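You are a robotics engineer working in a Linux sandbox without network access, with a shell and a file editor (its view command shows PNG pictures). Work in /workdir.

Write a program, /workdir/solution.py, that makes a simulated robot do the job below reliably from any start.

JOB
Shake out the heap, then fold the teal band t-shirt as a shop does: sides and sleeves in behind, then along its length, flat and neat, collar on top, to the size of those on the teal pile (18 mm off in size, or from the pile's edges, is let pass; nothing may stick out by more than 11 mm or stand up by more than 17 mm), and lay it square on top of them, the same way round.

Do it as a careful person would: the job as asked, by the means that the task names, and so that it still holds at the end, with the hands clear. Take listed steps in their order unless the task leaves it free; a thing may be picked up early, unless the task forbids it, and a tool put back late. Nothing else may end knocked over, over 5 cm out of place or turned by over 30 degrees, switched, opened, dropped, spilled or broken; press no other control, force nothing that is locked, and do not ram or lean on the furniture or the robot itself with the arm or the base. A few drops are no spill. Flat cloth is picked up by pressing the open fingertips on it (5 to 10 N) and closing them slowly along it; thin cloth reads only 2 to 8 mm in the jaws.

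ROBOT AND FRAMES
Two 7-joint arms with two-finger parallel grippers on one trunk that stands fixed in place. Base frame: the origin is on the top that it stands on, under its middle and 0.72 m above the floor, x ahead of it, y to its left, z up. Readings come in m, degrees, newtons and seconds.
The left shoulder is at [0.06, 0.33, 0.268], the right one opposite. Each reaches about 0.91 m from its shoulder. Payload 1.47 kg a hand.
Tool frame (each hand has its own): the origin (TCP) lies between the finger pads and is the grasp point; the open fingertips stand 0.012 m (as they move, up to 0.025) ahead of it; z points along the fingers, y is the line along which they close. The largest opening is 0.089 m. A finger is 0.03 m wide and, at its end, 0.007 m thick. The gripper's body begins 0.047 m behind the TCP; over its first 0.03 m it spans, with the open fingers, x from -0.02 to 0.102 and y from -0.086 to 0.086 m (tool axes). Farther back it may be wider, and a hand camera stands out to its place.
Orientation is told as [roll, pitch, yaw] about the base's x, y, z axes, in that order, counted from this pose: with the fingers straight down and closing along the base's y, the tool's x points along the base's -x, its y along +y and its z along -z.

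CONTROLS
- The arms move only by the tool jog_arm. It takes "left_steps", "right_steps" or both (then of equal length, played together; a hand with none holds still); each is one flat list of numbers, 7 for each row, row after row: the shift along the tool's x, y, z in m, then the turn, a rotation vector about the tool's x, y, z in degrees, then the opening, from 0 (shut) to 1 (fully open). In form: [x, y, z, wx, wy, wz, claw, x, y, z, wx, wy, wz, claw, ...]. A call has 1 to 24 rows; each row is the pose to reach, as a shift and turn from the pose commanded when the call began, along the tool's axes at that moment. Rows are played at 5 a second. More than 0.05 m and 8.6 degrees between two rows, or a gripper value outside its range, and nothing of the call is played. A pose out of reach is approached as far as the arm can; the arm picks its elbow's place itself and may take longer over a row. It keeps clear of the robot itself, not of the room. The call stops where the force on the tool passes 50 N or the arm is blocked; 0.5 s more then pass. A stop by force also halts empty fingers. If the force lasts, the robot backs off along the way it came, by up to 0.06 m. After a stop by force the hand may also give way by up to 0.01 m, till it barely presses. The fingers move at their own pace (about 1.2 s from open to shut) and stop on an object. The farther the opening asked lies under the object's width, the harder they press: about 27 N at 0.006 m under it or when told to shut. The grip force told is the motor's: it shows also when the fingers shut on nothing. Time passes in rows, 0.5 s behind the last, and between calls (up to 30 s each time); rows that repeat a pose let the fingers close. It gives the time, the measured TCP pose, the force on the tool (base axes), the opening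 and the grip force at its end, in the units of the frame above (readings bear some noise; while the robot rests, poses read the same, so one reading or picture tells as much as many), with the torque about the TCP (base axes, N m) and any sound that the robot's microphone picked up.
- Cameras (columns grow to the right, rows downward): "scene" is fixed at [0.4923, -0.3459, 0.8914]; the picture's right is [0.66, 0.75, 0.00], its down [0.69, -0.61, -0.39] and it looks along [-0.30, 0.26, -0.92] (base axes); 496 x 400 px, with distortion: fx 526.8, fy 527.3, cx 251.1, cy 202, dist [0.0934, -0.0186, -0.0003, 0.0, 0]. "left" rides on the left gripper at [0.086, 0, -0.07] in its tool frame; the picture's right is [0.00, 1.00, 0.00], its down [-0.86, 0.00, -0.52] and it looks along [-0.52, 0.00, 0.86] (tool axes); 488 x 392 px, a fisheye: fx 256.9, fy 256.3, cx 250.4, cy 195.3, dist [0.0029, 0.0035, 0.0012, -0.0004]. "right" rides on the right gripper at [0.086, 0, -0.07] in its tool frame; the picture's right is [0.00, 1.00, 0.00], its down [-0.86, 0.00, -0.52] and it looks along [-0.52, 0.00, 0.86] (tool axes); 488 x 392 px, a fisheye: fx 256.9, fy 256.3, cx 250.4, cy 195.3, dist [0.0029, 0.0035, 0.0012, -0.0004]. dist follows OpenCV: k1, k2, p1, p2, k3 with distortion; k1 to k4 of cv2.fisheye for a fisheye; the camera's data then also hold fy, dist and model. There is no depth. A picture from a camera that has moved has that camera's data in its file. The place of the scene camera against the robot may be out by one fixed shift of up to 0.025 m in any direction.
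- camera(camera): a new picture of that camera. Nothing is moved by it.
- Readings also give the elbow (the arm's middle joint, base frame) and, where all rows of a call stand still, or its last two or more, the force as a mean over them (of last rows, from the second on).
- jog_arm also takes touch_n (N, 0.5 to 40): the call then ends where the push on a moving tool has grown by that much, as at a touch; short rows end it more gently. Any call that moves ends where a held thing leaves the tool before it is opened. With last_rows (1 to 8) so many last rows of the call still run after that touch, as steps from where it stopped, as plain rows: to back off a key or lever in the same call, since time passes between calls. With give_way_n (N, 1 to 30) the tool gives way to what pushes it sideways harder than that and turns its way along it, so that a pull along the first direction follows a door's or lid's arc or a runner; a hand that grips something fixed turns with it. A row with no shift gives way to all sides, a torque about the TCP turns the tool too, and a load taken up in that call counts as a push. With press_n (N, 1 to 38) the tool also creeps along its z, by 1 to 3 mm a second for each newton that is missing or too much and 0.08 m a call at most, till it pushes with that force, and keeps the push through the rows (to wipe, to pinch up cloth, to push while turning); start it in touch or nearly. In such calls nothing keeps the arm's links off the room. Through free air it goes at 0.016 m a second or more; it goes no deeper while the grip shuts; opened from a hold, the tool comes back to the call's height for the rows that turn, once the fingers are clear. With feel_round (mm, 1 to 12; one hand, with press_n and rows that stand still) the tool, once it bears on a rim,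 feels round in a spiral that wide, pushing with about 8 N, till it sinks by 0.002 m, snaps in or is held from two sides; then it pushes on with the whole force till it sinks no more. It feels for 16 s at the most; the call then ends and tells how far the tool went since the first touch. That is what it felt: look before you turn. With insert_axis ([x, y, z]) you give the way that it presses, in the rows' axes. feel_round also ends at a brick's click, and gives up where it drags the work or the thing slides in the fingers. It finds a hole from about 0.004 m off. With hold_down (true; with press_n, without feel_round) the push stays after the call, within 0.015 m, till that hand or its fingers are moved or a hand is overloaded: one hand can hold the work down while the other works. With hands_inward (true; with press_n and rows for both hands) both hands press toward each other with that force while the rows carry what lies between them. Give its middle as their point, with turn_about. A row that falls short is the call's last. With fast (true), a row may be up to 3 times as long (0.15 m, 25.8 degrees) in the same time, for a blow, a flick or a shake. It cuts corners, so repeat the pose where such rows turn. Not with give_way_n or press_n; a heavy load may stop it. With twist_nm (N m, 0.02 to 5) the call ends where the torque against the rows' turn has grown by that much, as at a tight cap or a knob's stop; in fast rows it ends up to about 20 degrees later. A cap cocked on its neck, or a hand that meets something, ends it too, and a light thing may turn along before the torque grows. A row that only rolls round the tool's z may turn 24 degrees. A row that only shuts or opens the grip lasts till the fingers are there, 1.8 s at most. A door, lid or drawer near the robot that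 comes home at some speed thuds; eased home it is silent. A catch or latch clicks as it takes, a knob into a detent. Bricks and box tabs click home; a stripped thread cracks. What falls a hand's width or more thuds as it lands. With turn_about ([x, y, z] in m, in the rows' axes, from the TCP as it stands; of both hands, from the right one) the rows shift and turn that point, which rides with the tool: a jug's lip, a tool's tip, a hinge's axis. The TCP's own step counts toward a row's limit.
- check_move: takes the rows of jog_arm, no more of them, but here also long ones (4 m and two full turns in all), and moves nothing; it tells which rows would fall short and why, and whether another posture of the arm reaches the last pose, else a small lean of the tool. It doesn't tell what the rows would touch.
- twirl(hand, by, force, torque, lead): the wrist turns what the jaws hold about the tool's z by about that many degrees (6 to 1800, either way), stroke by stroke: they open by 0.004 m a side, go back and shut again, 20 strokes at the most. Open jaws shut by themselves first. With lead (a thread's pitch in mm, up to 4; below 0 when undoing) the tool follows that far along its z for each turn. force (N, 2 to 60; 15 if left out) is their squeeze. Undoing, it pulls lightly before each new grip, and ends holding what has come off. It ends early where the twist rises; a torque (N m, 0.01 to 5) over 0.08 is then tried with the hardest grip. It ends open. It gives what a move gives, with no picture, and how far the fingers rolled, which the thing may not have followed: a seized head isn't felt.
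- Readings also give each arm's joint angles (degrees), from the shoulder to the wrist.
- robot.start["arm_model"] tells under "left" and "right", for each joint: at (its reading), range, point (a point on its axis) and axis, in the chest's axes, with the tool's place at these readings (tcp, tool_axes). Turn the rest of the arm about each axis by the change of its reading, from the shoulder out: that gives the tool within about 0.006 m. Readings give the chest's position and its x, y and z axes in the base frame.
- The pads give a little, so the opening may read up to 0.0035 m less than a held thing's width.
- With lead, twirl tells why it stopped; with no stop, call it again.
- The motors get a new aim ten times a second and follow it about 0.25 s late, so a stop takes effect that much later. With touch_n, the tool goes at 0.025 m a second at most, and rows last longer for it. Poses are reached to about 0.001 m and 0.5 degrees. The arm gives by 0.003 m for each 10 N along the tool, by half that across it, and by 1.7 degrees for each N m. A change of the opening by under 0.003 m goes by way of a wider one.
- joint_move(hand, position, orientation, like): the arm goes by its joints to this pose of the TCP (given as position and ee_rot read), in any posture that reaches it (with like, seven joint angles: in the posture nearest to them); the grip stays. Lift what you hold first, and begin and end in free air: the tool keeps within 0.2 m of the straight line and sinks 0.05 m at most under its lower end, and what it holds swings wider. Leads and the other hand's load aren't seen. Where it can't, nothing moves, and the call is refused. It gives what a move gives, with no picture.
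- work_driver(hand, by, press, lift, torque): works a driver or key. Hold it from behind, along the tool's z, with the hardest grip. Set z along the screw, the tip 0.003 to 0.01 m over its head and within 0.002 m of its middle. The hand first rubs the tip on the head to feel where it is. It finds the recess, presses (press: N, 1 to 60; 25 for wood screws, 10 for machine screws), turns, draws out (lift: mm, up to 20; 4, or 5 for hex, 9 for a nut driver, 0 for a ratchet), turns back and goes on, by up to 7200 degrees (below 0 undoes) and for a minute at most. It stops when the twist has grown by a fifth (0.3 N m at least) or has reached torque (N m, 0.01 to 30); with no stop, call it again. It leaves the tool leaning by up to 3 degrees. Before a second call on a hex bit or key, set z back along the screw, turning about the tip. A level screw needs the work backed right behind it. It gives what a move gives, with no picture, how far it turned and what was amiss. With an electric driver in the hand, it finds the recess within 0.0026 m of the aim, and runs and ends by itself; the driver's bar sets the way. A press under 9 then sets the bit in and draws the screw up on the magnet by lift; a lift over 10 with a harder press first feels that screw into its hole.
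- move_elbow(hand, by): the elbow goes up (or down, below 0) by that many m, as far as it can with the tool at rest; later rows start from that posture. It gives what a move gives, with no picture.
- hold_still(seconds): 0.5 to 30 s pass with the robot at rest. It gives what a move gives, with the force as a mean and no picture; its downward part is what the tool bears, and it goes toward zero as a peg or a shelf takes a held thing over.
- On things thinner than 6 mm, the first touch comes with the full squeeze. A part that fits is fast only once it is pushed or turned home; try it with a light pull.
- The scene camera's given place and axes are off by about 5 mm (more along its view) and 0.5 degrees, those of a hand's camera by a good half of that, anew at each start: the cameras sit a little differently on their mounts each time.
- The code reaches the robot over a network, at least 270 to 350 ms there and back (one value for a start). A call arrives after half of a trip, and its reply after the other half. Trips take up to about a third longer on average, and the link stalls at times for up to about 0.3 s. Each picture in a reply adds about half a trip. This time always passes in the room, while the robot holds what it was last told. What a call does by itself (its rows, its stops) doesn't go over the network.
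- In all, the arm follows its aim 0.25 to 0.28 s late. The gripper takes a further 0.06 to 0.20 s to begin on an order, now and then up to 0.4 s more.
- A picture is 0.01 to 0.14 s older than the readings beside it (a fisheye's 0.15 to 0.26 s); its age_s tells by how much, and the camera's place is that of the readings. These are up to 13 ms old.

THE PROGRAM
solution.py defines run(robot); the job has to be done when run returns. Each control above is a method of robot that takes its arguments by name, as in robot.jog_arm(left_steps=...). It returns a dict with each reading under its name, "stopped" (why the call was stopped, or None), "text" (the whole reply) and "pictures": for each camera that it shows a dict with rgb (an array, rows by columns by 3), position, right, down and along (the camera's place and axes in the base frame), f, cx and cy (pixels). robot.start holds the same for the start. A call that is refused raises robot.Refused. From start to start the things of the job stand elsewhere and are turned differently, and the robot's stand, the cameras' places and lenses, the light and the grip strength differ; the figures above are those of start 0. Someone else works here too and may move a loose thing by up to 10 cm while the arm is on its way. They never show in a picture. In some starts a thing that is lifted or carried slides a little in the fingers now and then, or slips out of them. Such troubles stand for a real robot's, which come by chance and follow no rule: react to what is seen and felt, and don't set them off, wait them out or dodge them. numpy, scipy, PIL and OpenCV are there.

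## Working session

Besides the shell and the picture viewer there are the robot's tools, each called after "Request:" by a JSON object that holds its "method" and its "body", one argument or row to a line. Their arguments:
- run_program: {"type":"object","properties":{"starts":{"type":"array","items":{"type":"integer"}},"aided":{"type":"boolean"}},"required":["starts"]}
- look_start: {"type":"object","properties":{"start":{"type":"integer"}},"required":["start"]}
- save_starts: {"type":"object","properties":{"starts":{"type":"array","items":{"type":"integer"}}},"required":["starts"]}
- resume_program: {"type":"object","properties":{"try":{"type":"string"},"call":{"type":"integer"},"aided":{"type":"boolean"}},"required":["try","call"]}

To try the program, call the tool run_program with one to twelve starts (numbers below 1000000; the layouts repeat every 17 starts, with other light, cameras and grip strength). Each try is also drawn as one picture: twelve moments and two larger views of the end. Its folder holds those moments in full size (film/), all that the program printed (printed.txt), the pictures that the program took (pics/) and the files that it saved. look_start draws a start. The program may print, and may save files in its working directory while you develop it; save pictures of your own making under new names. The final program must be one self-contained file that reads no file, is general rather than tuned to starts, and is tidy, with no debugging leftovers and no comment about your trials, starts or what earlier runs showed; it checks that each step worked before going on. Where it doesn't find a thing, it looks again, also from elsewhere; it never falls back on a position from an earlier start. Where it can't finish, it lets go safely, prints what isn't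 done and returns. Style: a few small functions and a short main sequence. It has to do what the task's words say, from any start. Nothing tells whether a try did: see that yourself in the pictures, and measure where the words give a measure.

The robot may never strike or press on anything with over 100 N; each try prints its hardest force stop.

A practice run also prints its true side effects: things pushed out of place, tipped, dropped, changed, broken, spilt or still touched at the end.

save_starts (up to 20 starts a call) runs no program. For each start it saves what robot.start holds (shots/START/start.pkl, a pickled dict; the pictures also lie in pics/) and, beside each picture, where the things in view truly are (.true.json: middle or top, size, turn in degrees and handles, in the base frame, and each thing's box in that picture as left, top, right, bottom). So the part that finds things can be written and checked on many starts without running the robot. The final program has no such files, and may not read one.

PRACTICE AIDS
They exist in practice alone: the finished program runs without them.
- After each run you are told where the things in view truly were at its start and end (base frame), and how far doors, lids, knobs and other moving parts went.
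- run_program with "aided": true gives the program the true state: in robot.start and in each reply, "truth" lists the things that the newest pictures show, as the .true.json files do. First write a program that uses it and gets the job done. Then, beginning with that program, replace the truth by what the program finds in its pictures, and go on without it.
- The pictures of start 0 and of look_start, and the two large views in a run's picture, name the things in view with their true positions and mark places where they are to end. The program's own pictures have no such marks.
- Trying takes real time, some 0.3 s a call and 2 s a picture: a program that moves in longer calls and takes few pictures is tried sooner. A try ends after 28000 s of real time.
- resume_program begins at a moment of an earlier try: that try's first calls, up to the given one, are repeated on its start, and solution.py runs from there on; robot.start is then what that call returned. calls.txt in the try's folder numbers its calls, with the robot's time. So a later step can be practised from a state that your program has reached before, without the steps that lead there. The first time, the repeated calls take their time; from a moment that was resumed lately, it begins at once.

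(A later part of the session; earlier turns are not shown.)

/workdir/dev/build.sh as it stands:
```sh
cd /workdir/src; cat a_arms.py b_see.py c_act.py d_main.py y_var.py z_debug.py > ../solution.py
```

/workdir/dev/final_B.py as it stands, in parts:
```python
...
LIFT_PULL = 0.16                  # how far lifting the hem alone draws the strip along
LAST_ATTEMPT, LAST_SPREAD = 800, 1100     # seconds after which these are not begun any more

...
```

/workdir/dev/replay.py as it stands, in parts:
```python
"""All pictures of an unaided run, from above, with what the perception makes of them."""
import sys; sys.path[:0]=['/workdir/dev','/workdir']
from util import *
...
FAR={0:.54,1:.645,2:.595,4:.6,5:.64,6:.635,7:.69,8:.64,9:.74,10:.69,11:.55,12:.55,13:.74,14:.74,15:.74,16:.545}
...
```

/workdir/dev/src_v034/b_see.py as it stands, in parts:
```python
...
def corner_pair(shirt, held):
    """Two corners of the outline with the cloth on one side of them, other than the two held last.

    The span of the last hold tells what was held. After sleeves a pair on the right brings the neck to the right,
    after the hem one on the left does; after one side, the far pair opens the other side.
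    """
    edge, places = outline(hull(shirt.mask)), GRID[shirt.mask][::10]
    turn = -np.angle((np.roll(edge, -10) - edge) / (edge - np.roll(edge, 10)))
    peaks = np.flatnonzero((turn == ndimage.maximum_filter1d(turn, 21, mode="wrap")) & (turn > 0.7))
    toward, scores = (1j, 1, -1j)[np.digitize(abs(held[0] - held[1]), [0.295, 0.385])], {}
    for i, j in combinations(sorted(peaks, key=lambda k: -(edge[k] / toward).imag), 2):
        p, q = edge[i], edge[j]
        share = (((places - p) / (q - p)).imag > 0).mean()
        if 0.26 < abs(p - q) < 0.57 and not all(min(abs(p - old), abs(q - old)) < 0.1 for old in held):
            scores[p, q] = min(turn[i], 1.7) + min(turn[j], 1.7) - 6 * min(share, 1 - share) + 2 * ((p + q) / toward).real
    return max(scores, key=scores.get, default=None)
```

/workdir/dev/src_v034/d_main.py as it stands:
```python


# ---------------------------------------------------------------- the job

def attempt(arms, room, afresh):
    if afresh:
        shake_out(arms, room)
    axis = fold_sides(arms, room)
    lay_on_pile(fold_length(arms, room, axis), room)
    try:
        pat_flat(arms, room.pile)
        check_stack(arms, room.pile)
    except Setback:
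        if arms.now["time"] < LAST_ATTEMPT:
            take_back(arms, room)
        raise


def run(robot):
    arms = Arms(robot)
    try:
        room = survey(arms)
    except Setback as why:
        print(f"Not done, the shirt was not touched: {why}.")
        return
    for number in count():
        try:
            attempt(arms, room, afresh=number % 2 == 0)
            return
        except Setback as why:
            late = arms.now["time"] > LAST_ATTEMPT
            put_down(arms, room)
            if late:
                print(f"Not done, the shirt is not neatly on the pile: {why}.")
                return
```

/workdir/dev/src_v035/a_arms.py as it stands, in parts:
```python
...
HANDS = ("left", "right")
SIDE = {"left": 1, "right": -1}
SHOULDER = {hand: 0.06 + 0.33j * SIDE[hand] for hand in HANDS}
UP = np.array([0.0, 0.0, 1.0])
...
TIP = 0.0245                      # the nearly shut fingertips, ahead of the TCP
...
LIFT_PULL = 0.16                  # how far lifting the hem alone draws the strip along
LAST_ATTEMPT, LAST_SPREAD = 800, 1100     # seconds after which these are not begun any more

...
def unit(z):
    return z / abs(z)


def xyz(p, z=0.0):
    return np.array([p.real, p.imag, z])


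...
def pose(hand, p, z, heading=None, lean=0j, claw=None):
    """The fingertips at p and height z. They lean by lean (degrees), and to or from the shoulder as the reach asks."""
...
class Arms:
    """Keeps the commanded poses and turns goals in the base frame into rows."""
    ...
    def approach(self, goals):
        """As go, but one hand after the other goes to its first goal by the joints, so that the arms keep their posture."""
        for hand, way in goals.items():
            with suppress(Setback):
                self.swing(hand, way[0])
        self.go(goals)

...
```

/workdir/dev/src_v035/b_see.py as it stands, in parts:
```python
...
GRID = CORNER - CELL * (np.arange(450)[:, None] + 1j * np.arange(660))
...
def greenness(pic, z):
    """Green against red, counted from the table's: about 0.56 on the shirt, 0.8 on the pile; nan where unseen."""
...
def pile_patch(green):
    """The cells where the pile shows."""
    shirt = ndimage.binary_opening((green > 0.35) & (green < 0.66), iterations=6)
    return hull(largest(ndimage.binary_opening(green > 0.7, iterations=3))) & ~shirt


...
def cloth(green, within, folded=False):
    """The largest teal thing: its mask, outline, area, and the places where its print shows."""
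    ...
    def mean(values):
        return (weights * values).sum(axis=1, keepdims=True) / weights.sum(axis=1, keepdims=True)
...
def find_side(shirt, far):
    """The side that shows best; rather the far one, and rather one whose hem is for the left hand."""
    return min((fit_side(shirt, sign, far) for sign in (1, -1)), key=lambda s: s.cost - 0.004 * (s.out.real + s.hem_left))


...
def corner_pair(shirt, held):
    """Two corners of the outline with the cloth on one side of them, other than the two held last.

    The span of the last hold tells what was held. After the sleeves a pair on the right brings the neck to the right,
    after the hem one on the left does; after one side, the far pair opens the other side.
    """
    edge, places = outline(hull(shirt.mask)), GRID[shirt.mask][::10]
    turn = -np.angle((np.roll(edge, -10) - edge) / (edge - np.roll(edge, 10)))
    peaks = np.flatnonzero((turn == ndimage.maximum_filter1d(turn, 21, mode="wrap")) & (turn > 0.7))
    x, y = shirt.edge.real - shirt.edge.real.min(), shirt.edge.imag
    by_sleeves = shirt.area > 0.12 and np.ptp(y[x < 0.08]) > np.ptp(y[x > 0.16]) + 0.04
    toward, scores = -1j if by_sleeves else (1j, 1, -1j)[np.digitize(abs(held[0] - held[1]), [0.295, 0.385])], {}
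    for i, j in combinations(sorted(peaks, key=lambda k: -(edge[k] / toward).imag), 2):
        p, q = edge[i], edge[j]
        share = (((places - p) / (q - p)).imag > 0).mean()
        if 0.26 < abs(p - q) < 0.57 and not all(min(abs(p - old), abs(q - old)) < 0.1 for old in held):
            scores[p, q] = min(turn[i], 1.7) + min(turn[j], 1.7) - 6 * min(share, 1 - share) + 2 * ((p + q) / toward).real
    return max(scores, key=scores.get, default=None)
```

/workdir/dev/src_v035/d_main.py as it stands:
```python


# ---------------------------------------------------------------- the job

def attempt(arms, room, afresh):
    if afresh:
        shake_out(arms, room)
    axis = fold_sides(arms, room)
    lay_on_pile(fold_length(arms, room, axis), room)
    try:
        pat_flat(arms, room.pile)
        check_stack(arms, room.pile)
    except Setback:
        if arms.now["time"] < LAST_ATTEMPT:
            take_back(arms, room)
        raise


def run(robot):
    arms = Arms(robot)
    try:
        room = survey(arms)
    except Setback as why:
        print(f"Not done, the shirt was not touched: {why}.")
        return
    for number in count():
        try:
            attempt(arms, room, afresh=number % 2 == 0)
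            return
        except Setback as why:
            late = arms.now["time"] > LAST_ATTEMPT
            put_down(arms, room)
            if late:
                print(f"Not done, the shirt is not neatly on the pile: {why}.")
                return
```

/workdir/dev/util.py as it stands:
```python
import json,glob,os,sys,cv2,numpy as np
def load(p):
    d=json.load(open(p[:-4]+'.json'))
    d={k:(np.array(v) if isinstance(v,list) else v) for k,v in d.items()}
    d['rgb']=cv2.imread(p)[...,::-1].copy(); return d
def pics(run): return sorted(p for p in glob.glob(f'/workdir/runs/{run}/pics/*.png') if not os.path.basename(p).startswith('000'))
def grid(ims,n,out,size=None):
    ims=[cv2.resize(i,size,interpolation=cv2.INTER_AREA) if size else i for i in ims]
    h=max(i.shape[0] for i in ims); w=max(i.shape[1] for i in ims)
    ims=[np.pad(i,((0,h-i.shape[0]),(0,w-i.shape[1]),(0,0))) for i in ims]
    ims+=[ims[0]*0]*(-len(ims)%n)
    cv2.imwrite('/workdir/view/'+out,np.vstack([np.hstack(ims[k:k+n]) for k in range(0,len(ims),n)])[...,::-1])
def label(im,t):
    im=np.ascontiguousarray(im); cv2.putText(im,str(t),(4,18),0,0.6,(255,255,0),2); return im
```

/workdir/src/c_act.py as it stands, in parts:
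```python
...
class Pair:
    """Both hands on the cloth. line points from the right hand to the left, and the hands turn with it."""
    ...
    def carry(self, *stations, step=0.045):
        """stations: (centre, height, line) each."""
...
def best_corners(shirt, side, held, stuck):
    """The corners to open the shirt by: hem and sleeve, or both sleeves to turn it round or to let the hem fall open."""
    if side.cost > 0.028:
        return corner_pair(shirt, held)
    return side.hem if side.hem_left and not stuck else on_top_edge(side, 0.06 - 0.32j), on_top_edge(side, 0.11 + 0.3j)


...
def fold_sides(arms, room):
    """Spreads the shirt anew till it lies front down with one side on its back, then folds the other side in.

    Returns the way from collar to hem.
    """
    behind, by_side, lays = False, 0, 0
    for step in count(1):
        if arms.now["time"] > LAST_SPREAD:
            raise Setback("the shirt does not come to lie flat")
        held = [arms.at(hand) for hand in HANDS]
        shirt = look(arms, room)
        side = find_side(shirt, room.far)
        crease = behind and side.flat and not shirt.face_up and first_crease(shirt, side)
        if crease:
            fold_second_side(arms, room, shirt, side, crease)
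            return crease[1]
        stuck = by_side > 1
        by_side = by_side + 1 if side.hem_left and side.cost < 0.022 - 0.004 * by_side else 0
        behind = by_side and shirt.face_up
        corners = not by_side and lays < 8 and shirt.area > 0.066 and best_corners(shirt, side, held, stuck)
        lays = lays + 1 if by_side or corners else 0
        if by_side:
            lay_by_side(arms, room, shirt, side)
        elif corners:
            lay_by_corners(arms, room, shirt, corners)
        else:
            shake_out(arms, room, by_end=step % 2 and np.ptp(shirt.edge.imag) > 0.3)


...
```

View /workdir/view/a.png

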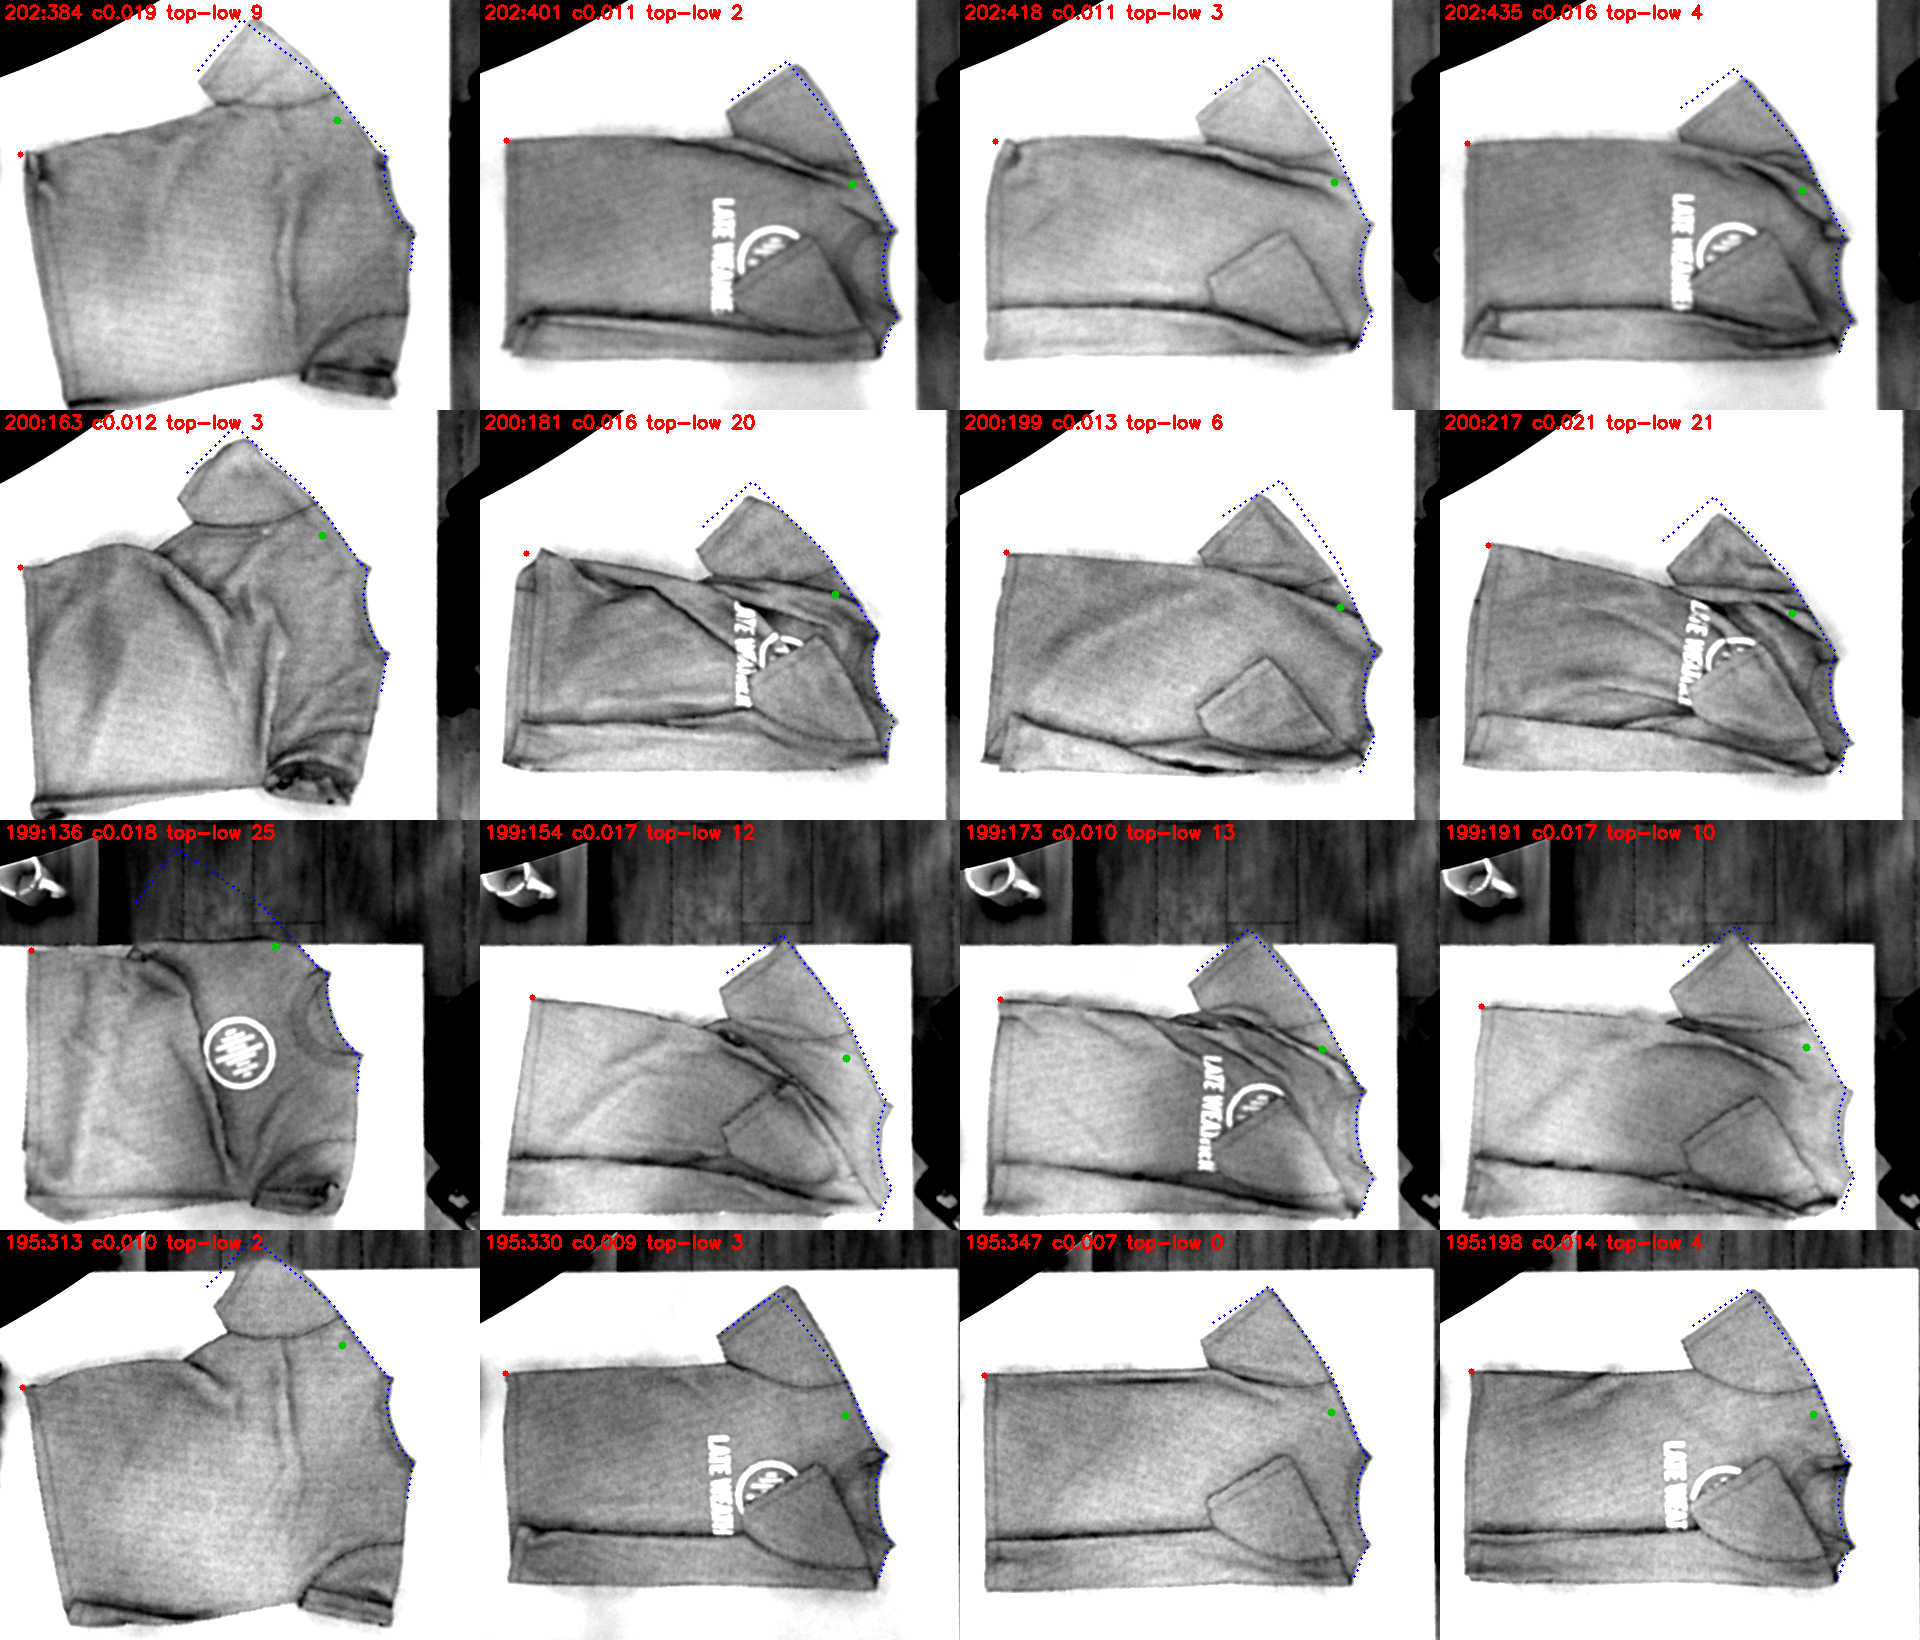

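```bash
cd /workdir; export OMP_NUM_THREADS=1 OPENBLAS_NUM_THREADS=1; for n in 010 014 018 021 024 027 030 034; do f=$(ls -d runs/${n}_* 2>/dev/null | head -1)/solution.py; echo "== $n"; grep -E "start - hang|start, hang|spread\(pair, room|start, end = complex" $f | cut -c1-170; done; python dev/replay.py 037_start191:60:165 037_start194:60:220 037_start196:60:205 037_start197:60:150
```

```text
== 010
def spread(pair, room, way, hang, near=0.2, shift=0.0, slack=0.08):
    spread(pair, room, way, hang, **where)
    pair.carry((start, hang + 0.03, line, 0j), step=0.035)
    pair.carry((start, hang, line, 0j), (centre + axis * (LENGTH / 2 - 0.018), floor + 0.04, line, -10 * axis), step=0.025)
== 014
def spread(pair, room, hang, line=1j, slack=0.08):
    pair.carry((start, hang + 0.03, line))
    pair.carry((start, hang, line), (end, 0.012, line))
    spread(pair, room, 0.355, 1j * np.exp(0.14j))
== 018
def spread(pair, room, hang, line=1j, slack=0.08):
    pair.carry((start, hang + 0.03, line))
    pair.carry((start, hang, line), (end, 0.012, line))
    spread(pair, room, 0.355, 1j * np.exp(0.14j))
== 021
def spread(pair, room, hang, line=1j, slack=0.08):
    pair.carry((start, hang + 0.03, line))
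    pair.carry((start, hang, line), (end, 0.012, line))
    spread(pair, room, 0.355, 1j * np.exp(0.14j))
== 024
def spread(pair, room, hang):
    start, end = complex(0.69, y), complex(np.clip(room.far - 0.38, 0.225, 0.27), y)
    pair.carry((start, hang + 0.03, 1j))
    pair.carry((start, hang, 1j), (start - hang + 0.04, 0.04, 1j), (end, 0.012, 1j))
    spread(pair, room, 0.355)
== 027
def spread(pair, room, hang, near=0.225):
    start, end = complex(0.69, y), complex(near, y)
    pair.carry((start, hang + 0.03, 1j))
    pair.carry((start, hang, 1j), (start - hang + 0.04, 0.04, 1j), (end, 0.012, 1j))
    spread(pair, room, 0.355, np.clip(room.far - 0.38, 0.225, 0.27))
== 030
def spread(pair, room, hang, near=0.225):
    start, end = complex(0.69, y), complex(near, y)
    pair.carry((start, hang + 0.03, 1j))
    pair.carry((start, hang, 1j), (start - hang + 0.04, 0.04, 1j), (end, 0.012, 1j))
    spread(pair, room, 0.355, np.clip(room.far - 0.38, 0.225, 0.27))
== 034
def spread(pair, room, hang, near=0.225):
    start, end = complex(0.69, y), complex(near, y)
    pair.carry((start, hang + 0.03, 1j))
    pair.carry((start, hang, 1j), (start - hang + 0.04, 0.04, 1j), (end, 0.012, 1j))
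    spread(pair, room, 0.355, np.clip(room.far - 0.38, 0.225, 0.27))
```

View /workdir/view/a.png

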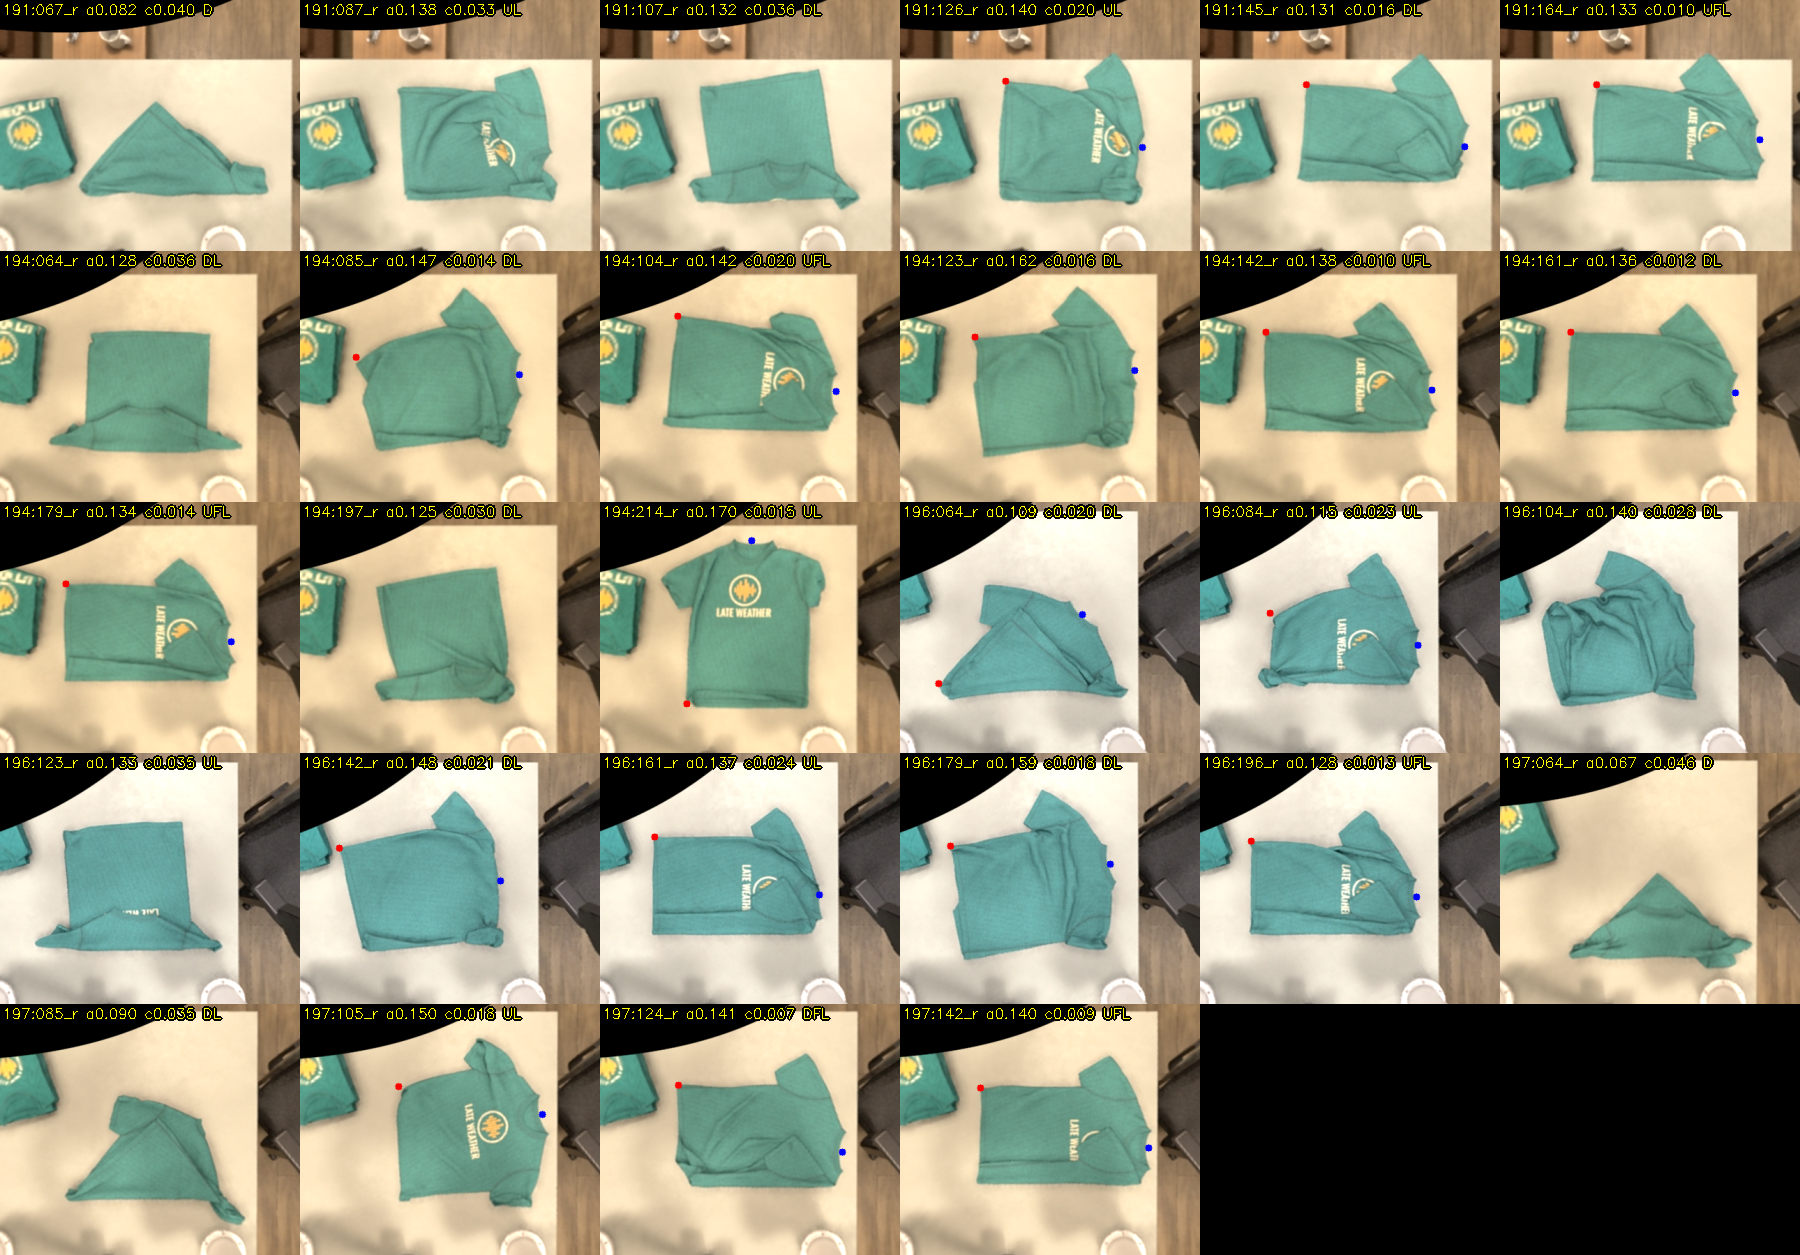

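```bash
cd /workdir; export OMP_NUM_THREADS=1 OPENBLAS_NUM_THREADS=1; cp -r src dev/src_v037; python - <<'E'
import sys
sys.path.insert(0,'/workdir/dev'); from sub import sub
sub('src/c_act.py',[
("""    pair.carry((start, hang + 0.03, 1j))
""","""    lead = np.clip(room.far - 0.63, 0, 0.065)        # over a deep table, the cloth has to be under way when it touches
    pair.carry((start + lead, hang + 0.03 + lead / 4, 1j))
"""),
("    if side.cost > 0.028:\n","    if side.cost > RECOGNISED:\n"),
("    behind, by_side, lays = False, 0, 0\n","    behind, by_side, misses, doubled = False, 0, 0, 0\n"),
("""        stuck = by_side > 1
        by_side = by_side + 1 if side.hem_left and side.cost < 0.022 - 0.004 * by_side else 0
        behind = by_side and shirt.face_up
        corners = not by_side and lays < 8 and shirt.area > 0.066 and best_corners(shirt, side, held, stuck)
        lays = lays + 1 if by_side or corners else 0
""","""        pleated = behind and shirt.area < 0.14           # another hold on the shoulder would pin the pleat
        fits = side.hem_left and side.cost < (0.018 if by_side else 0.022)
        by_side = by_side + 1 if fits and not pleated and by_side < 5 else 0
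        behind = by_side and shirt.face_up
        misses += not by_side and side.cost <= RECOGNISED
        hopeful = shirt.area > 0.066 and doubled < 4 and step % 16
        corners = not by_side and hopeful and best_corners(shirt, side, held, stuck=misses % 2 == 0)
        doubled = doubled + 1 if corners and shirt.area < 0.1 else 0
"""),
])
sub('src/a_arms.py',[
("LAST_ATTEMPT, LAST_SPREAD =","RECOGNISED = 0.028                # the worst fit at which neck, sleeve and hem are still told apart\nLAST_ATTEMPT, LAST_SPREAD ="),
])
sub('src/b_see.py',[
("""    The span of the last hold tells what was held. After the sleeves a pair on the right brings the neck to the right,
    after the hem one on the left does; after one side, the far pair opens the other side.
""","""    A T shape, else the span of the last hold, tells what was held. After the sleeves a pair on the right brings the
    neck to the right, after the hem one on the left does; after one side, the far pair opens the other side.
"""),
("""    by_sleeves = shirt.area > 0.12 and np.ptp(y[x < 0.08]) > np.ptp(y[x > 0.16]) + 0.04
    toward, scores = -1j if by_sleeves else (1j, 1, -1j)[np.digitize(abs(held[0] - held[1]), [0.295, 0.385])], {}
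""","""    toward, scores = (1j, 1, -1j)[np.digitize(abs(held[0] - held[1]), [0.295, 0.385])], {}
    for way, bar, stem in ((-1j, x < 0.08, x > 0.16), (1j, x > 0.16, x < 0.12)):
        if shirt.area > 0.12 and np.ptp(y[bar]) > np.ptp(y[stem]) + 0.04:
            toward = way
"""),
])
E
cat src/a_arms.py src/b_see.py src/c_act.py src/d_main.py > dev/final_C.py
cat > /tmp/t.py <<'E'
import os,sys; os.environ['SOL']='/workdir/dev/final_C.py'; sys.path[:0]=['/workdir/dev']
from replay import *
def f(a):
    run,p=a; s=int(run.split('start')[1]); pic=load(p); far=FAR[s%17]; g=S.greenness(pic,.004)
    sh=S.cloth(g,(S.GRID.real<far+.03)&(S.GRID.imag>-.56)&~S.ndimage.binary_dilation(S.pile_patch(g),iterations=6))
    if not sh or sh.area<.12: return
    sd=S.find_side(sh,far)
    if sd.cost<=.028: return
    x,y=sh.edge.real-sh.edge.real.min(),sh.edge.imag
    near=sh.edge.real.min()+.02; ym=y[x<.05].mean()
    return run,os.path.basename(p),'T %.3f  inv %.3f'%(np.ptp(y[x<.08])-np.ptp(y[x>.16]),np.ptp(y[x>.16])-np.ptp(y[x<.12])),np.round(S.corner_pair(sh,[complex(near,ym+.16),complex(near,ym-.16)]) or 0,2)
jobs=[(os.path.basename(d),p) for d in sorted(glob.glob('/workdir/runs/03[457]_start*')) for p in pics(os.path.basename(d)) if 'right' in p and int(os.path.basename(p)[:3])>50]
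with Pool(8) as P:
    for r in P.map(f,jobs):
        if r: print(*r)
E
python /tmp/t.py
```

```text
034_start102 221_right.png T 0.162  inv -0.162 [0.55-0.26j 0.22-0.36j]
034_start106 284_right.png T 0.186  inv -0.186 [0.56-0.37j 0.21-0.46j]
034_start107 135_right.png T 0.193  inv -0.193 [0.55-0.22j 0.22-0.32j]
034_start108 084_right.png T 0.171  inv -0.171 [0.55-0.27j 0.22-0.35j]
034_start110 133_right.png T 0.096  inv -0.096 [0.55-0.22j 0.21-0.28j]
034_start110 296_right.png T 0.186  inv -0.186 [0.55-0.2j  0.22-0.31j]
034_start111 064_right.png T 0.185  inv -0.185 [0.54-0.25j 0.22-0.34j]
034_start114 285_right.png T 0.060  inv -0.065 [0.56-0.06j 0.53-0.4j ]
034_start114 302_right.png T -0.105  inv 0.104 [0.21+0.03j 0.54+0.09j]
034_start114 320_right.png T 0.133  inv -0.133 [0.56-0.31j 0.21-0.39j]
034_start114 337_right.png T -0.023  inv 0.023 [0.55-0.29j 0.16-0.29j]
034_start114 342_right.png T -0.023  inv 0.022 [0.55-0.29j 0.16-0.29j]
035_start121 114_right.png T 0.178  inv -0.178 [0.54-0.32j 0.21-0.41j]
035_start121 133_right.png T -0.038  inv 0.025 [0.47+0.12j 0.6 -0.26j]
035_start135 115_right.png T 0.155  inv -0.155 [0.57-0.37j 0.23-0.45j]
035_start136 115_right.png T 0.192  inv -0.192 [0.57-0.28j 0.22-0.38j]
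035_start140 065_right.png T 0.163  inv -0.163 [0.55-0.33j 0.22-0.44j]
037_start191 087_right.png T 0.008  inv -0.010 [0.52+0.03j 0.57-0.35j]
037_start191 107_right.png T 0.106  inv -0.106 [0.57-0.31j 0.2 -0.43j]
037_start192 065_right.png T 0.188  inv -0.188 [0.54-0.25j 0.21-0.33j]
037_start194 064_right.png T 0.192  inv -0.192 [0.53-0.29j 0.21-0.38j]
037_start194 197_right.png T 0.024  inv -0.024 [0.52+0.09j 0.58-0.25j]
037_start195 278_right.png T 0.161  inv -0.161 [0.56-0.21j 0.23-0.3j ]
037_start196 104_right.png T -0.023  inv 0.014 [0.63-0.j   0.21-0.25j]
037_start196 123_right.png T 0.174  inv -0.174 [0.57-0.21j 0.21-0.32j]
037_start199 117_right.png T 0.167  inv -0.167 [0.56-0.27j 0.22-0.41j]
037_start199 209_right.png T 0.033  inv -0.041 [0.53+0.05j 0.56-0.28j]
037_start199 226_right.png T -0.085  inv 0.083 [0.22+0.03j 0.55+0.07j]
037_start199 244_right.png T 0.122  inv -0.122 [0.56-0.29j 0.21-0.38j]
037_start199 408_right.png T -0.069  inv 0.069 [0.21+0.04j 0.56+0.05j]
037_start199 425_right.png T 0.084  inv -0.084 [0.56-0.28j 0.21-0.36j]
037_start200 313_right.png T 0.175  inv -0.175 [0.54-0.19j 0.21-0.33j]
037_start201 064_right.png T 0.179  inv -0.179 [0.54-0.28j 0.22-0.36j]
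037_start201 085_right.png T -0.028  inv 0.019 [0.49+0.15j 0.64-0.19j]
037_start202 086_right.png T 0.094  inv -0.094 [0.58-0.26j 0.23-0.34j]
037_start202 451_right.png T 0.009  inv -0.009 [0.53+0.08j 0.59-0.24j]
```

```bash
cd /workdir; export OMP_NUM_THREADS=1 OPENBLAS_NUM_THREADS=1; sh dev/build.sh; for k in 9 10 16 7; do (timeout 250 python dev/dry.py $k > /tmp/d$k.txt 2>&1) & done; wait; for k in 9 10 7 16; do echo == $k; grep -v "arms close" /tmp/d$k.txt | tail -12 | cut -c1-150 | tr '\n' ';'; echo; done; H=1 N=6 python dev/top.py 037_start191 037_start192 037_start193 037_start194 037_start195 037_start196 037_start197 037_start198 037_start200 037_start201; python -c "
import cv2; i=cv2.imread('/workdir/view/a.png'); cv2.imwrite('/workdir/view/a.png',cv2.resize(i,None,fx=.62,fy=.62,interpolation=cv2.INTER_AREA))"
```

```text
== 9
SHAKE call 2 t 3;CORNERS call 30 t 67;CORNERS call 41 t 90;SIDE call 52 t 115;FOLD call 63 t 137;STRIP beyond 0.0027 fill 0.998 call 69 t 150;PACKET beyond 0.0000 fill 0.993 call 78 t 169;PAT call 90 t 199;STACK beyond 0.0002 fill 1.013 call 95 t 219;DONE call 95 t 219;time 218.55000000000004;
== 10
SHAKE call 2 t 3;CORNERS call 30 t 67;CORNERS call 41 t 91;SIDE call 52 t 115;FOLD call 63 t 137;STRIP beyond 0.0026 fill 1.000 call 69 t 150;PACKET beyond 0.0000 fill 0.991 call 78 t 169;PAT call 89 t 198;STACK beyond 0.0003 fill 1.013 call 94 t 218;DONE call 94 t 218;time 217.70000000000002;
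== 7
SHAKE call 2 t 3;CORNERS call 30 t 67;CORNERS call 41 t 90;SIDE call 52 t 115;FOLD call 63 t 137;STRIP beyond 0.0033 fill 1.000 call 69 t 150;PACKET beyond 0.0000 fill 0.993 call 78 t 169;PAT call 89 t 195;STACK beyond 0.0003 fill 1.013 call 94 t 215;DONE call 94 t 215;time 214.90000000000006;
== 16
SHAKE call 2 t 3;CORNERS call 30 t 66;CORNERS call 41 t 89;SIDE call 52 t 113;FOLD call 63 t 135;STRIP beyond 0.0044 fill 1.002 call 69 t 147;PACKET beyond 0.0000 fill 0.991 call 78 t 166;PAT call 89 t 193;STACK beyond 0.0003 fill 1.013 call 94 t 213;DONE call 94 t 213;time 212.89999999999998;
```

View /workdir/view/a.png

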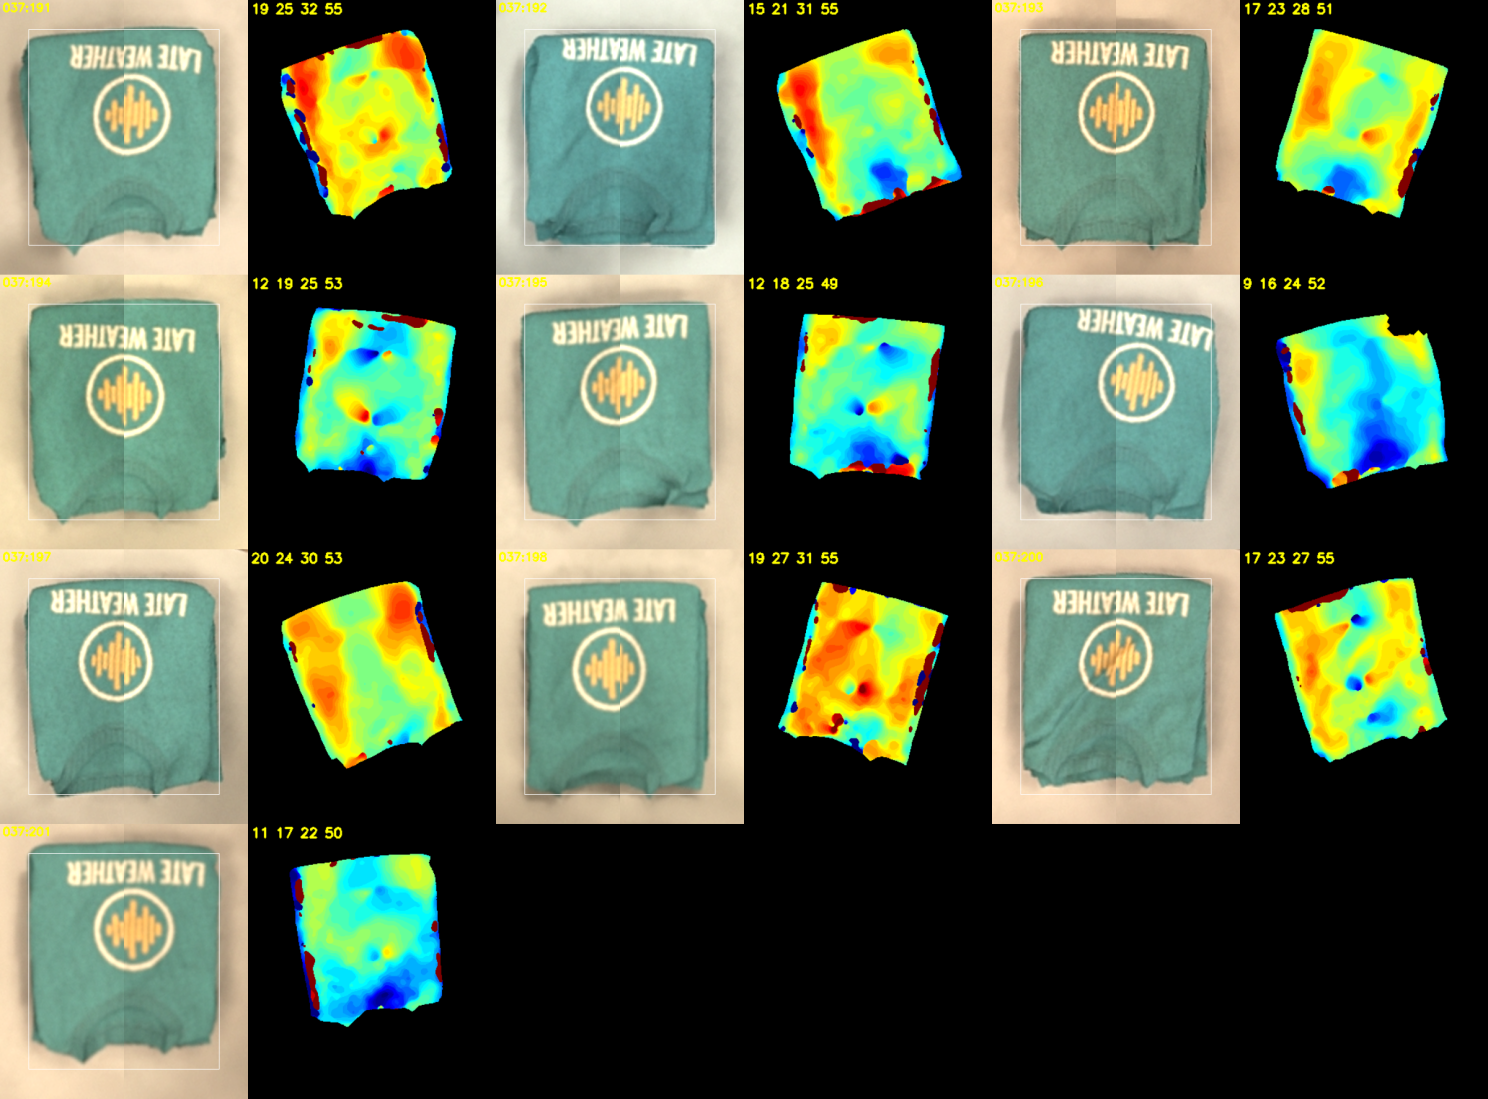

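```bash
cd /workdir; cat src/a_arms.py src/b_see.py src/c_act.py > solution.py; cat >> solution.py <<'E'


def run(robot):
    arms = Arms(robot)
    middle = -0.15
    for half, hang, twist in ((0.13, 0.425, None), (0.235, 0.355, None), (0.2, 0.425, 1)):
        heads = {h: (-SIDE[h] * 1j if twist is None else unit(0.6 + 1j * (middle + SIDE[h] * half) - SHOULDER[h])) for h in HANDS}
        arms.approach({h: [pose(h, complex(0.45, middle + SIDE[h] * half), hang + 0.1, heads[h], claw=0.0)] for h in ("right", "left")})
        pair = Pair(arms)
        for station in ((0.755 + 1j * middle, hang + 0.046, 1j), (0.6 + 1j * middle, hang - 0.09, 1j)):
            try:
                pair.carry(station)
            except Setback as why:
                print("  ", why)
            print(half, hang, [np.round(np.array(arms.now[h + "_position"]) + arms.rot[h].apply(TIP * UP) - xyz(station[0] + SIDE[h] * half * 1j, station[1]), 3).tolist() for h in HANDS],
                  [arms.now[h + "_joint angles"] for h in HANDS], arms.now["stopped"], arms.now["time"])
E
```

```text
(no output)
```

Request:
{"method": "run_program", "body": {
  "starts": [10],
  "aided": true
}}

```text
start 10: the program ran to its end; ended at 38 s after 15 calls; force stops 0; side effects: none; picture: runs/038_start10/film.png
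truly, at the start (base frame, m): teal band t-shirt middle [0.608, -0.146, 0.035], its own corners (two of the hem, then the upper outer ends) [[0.527, -0.15, 0.002], [0.601, -0.124, 0.001], [0.634, -0.243, 0.001], [0.54, -0.079, 0.003]], the middle of its top edge [0.705, -0.189, 0.002], 17% lying open
truly, at the end (base frame, m): teal band t-shirt middle [0.608, -0.146, 0.035], its own corners (two of the hem, then the upper outer ends) [[0.527, -0.15, 0.002], [0.601, -0.124, 0.001], [0.634, -0.243, 0.001], [0.54, -0.079, 0.003]], the middle of its top edge [0.705, -0.189, 0.002], 17% lying open; folded teal t-shirt middle [0.544, 0.263, 0.031], turned 107.0 degrees; folded teal t-shirt middle [0.545, 0.253, 0.01], turned 105.0 degrees
   a hand holds no cloth
0.13 0.425 [[-0.0, 0.0, -0.0], [0.0, -0.0, 0.0]] [[27.8, 33.3, -2.2, 48.6, 2.1, 53.3, -65.0], [-3.7, 28.2, 14.3, 47.3, -8.3, 74.7, -83.1]] None 11.9
   a hand holds no cloth
0.13 0.425 [[-0.001, -0.0, 0.001], [0.001, 0.001, 0.0]] [[33.2, 33.9, -0.4, 49.6, 0.4, 90.4, -58.2], [-6.6, 14.5, 14.7, 77.5, -3.7, 88.4, -82.4]] None 14.7
   a hand holds no cloth
0.235 0.355 [[-0.001, -0.0, -0.003], [-0.001, 0.001, -0.002]] [[20.6, 32.7, -1.9, 51.7, 1.0, 66.0, -70.7], [-4.5, 30.7, 0.2, 50.8, -0.4, 75.9, -94.3]] None 22.4
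   a hand holds no cloth
0.235 0.355 [[-0.001, -0.001, -0.001], [-0.001, 0.001, -0.002]] [[24.6, 24.1, -0.1, 75.0, 0.1, 81.1, -65.3], [-6.3, 12.6, 0.5, 91.3, 0.0, 76.3, -95.8]] None 25.3
   a hand holds no cloth
0.2 0.425 [[-0.0, 0.001, -0.001], [-0.001, -0.0, 0.003]] [[24.3, 30.5, -4.5, 49.3, 3.2, 60.8, -6.7], [-0.5, 26.4, -2.0, 49.2, 0.8, 73.5, 0.1]] None 34.9
   a hand holds no cloth
0.2 0.425 [[0.001, -0.001, 0.001], [-0.001, -0.001, 0.001]] [[28.9, 33.1, -2.8, 49.3, 1.7, 97.5, -0.6], [-0.4, 13.0, -2.1, 79.1, 0.2, 87.5, -0.3]] None 37.7
```

```bash
cd /workdir; sed -i 's/^LAST_ATTEMPT, LAST_SPREAD = 800, 1100 /LAST_ATTEMPT, LAST_SPREAD = 900, 1200 /' src/a_arms.py; cat src/a_arms.py src/b_see.py src/c_act.py src/d_main.py > solution.py; cp solution.py dev/final_C.py; cp -r src dev/src_v039; python -c "import solution"; diff dev/final_B.py solution.py
```

```text
26c26,27
< LAST_ATTEMPT, LAST_SPREAD = 800, 1100     # seconds after which these are not begun any more
---
> RECOGNISED = 0.028                # the worst fit at which neck, sleeve and hem are still told apart
> LAST_ATTEMPT, LAST_SPREAD = 900, 1200     # seconds after which these are not begun any more
348,349c349,350
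<     The span of the last hold tells what was held. After the sleeves a pair on the right brings the neck to the right,
<     after the hem one on the left does; after one side, the far pair opens the other side.
---
>     A T shape, else the span of the last hold, tells what was held. After the sleeves a pair on the right brings the
>     neck to the right, after the hem one on the left does; after one side, the far pair opens the other side.
355,356c356,359
<     by_sleeves = shirt.area > 0.12 and np.ptp(y[x < 0.08]) > np.ptp(y[x > 0.16]) + 0.04
<     toward, scores = -1j if by_sleeves else (1j, 1, -1j)[np.digitize(abs(held[0] - held[1]), [0.295, 0.385])], {}
---
>     toward, scores = (1j, 1, -1j)[np.digitize(abs(held[0] - held[1]), [0.295, 0.385])], {}
>     for way, bar, stem in ((-1j, x < 0.08, x > 0.16), (1j, x > 0.16, x < 0.12)):
>         if shirt.area > 0.12 and np.ptp(y[bar]) > np.ptp(y[stem]) + 0.04:
>             toward = way
577c580,581
<     pair.carry((start, hang + 0.03, 1j))
---
>     lead = np.clip(room.far - 0.63, 0, 0.065)        # over a deep table, the cloth has to be under way when it touches
>     pair.carry((start + lead, hang + 0.03 + lead / 4, 1j))
638c642
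<     if side.cost > 0.028:
---
>     if side.cost > RECOGNISED:
694c698
<     behind, by_side, lays = False, 0, 0
---
>     behind, by_side, misses, doubled = False, 0, 0, 0
705,706c709,711
<         stuck = by_side > 1
<         by_side = by_side + 1 if side.hem_left and side.cost < 0.022 - 0.004 * by_side else 0
---
>         pleated = behind and shirt.area < 0.14           # another hold on the shoulder would pin the pleat
>         fits = side.hem_left and side.cost < (0.018 if by_side else 0.022)
>         by_side = by_side + 1 if fits and not pleated and by_side < 5 else 0
708,709c713,716
<         corners = not by_side and lays < 8 and shirt.area > 0.066 and best_corners(shirt, side, held, stuck)
<         lays = lays + 1 if by_side or corners else 0
---
>         misses += not by_side and side.cost <= RECOGNISED
>         hopeful = shirt.area > 0.066 and doubled < 4 and step % 16
>         corners = not by_side and hopeful and best_corners(shirt, side, held, stuck=misses % 2 == 0)
>         doubled = doubled + 1 if corners and shirt.area < 0.1 else 0
```

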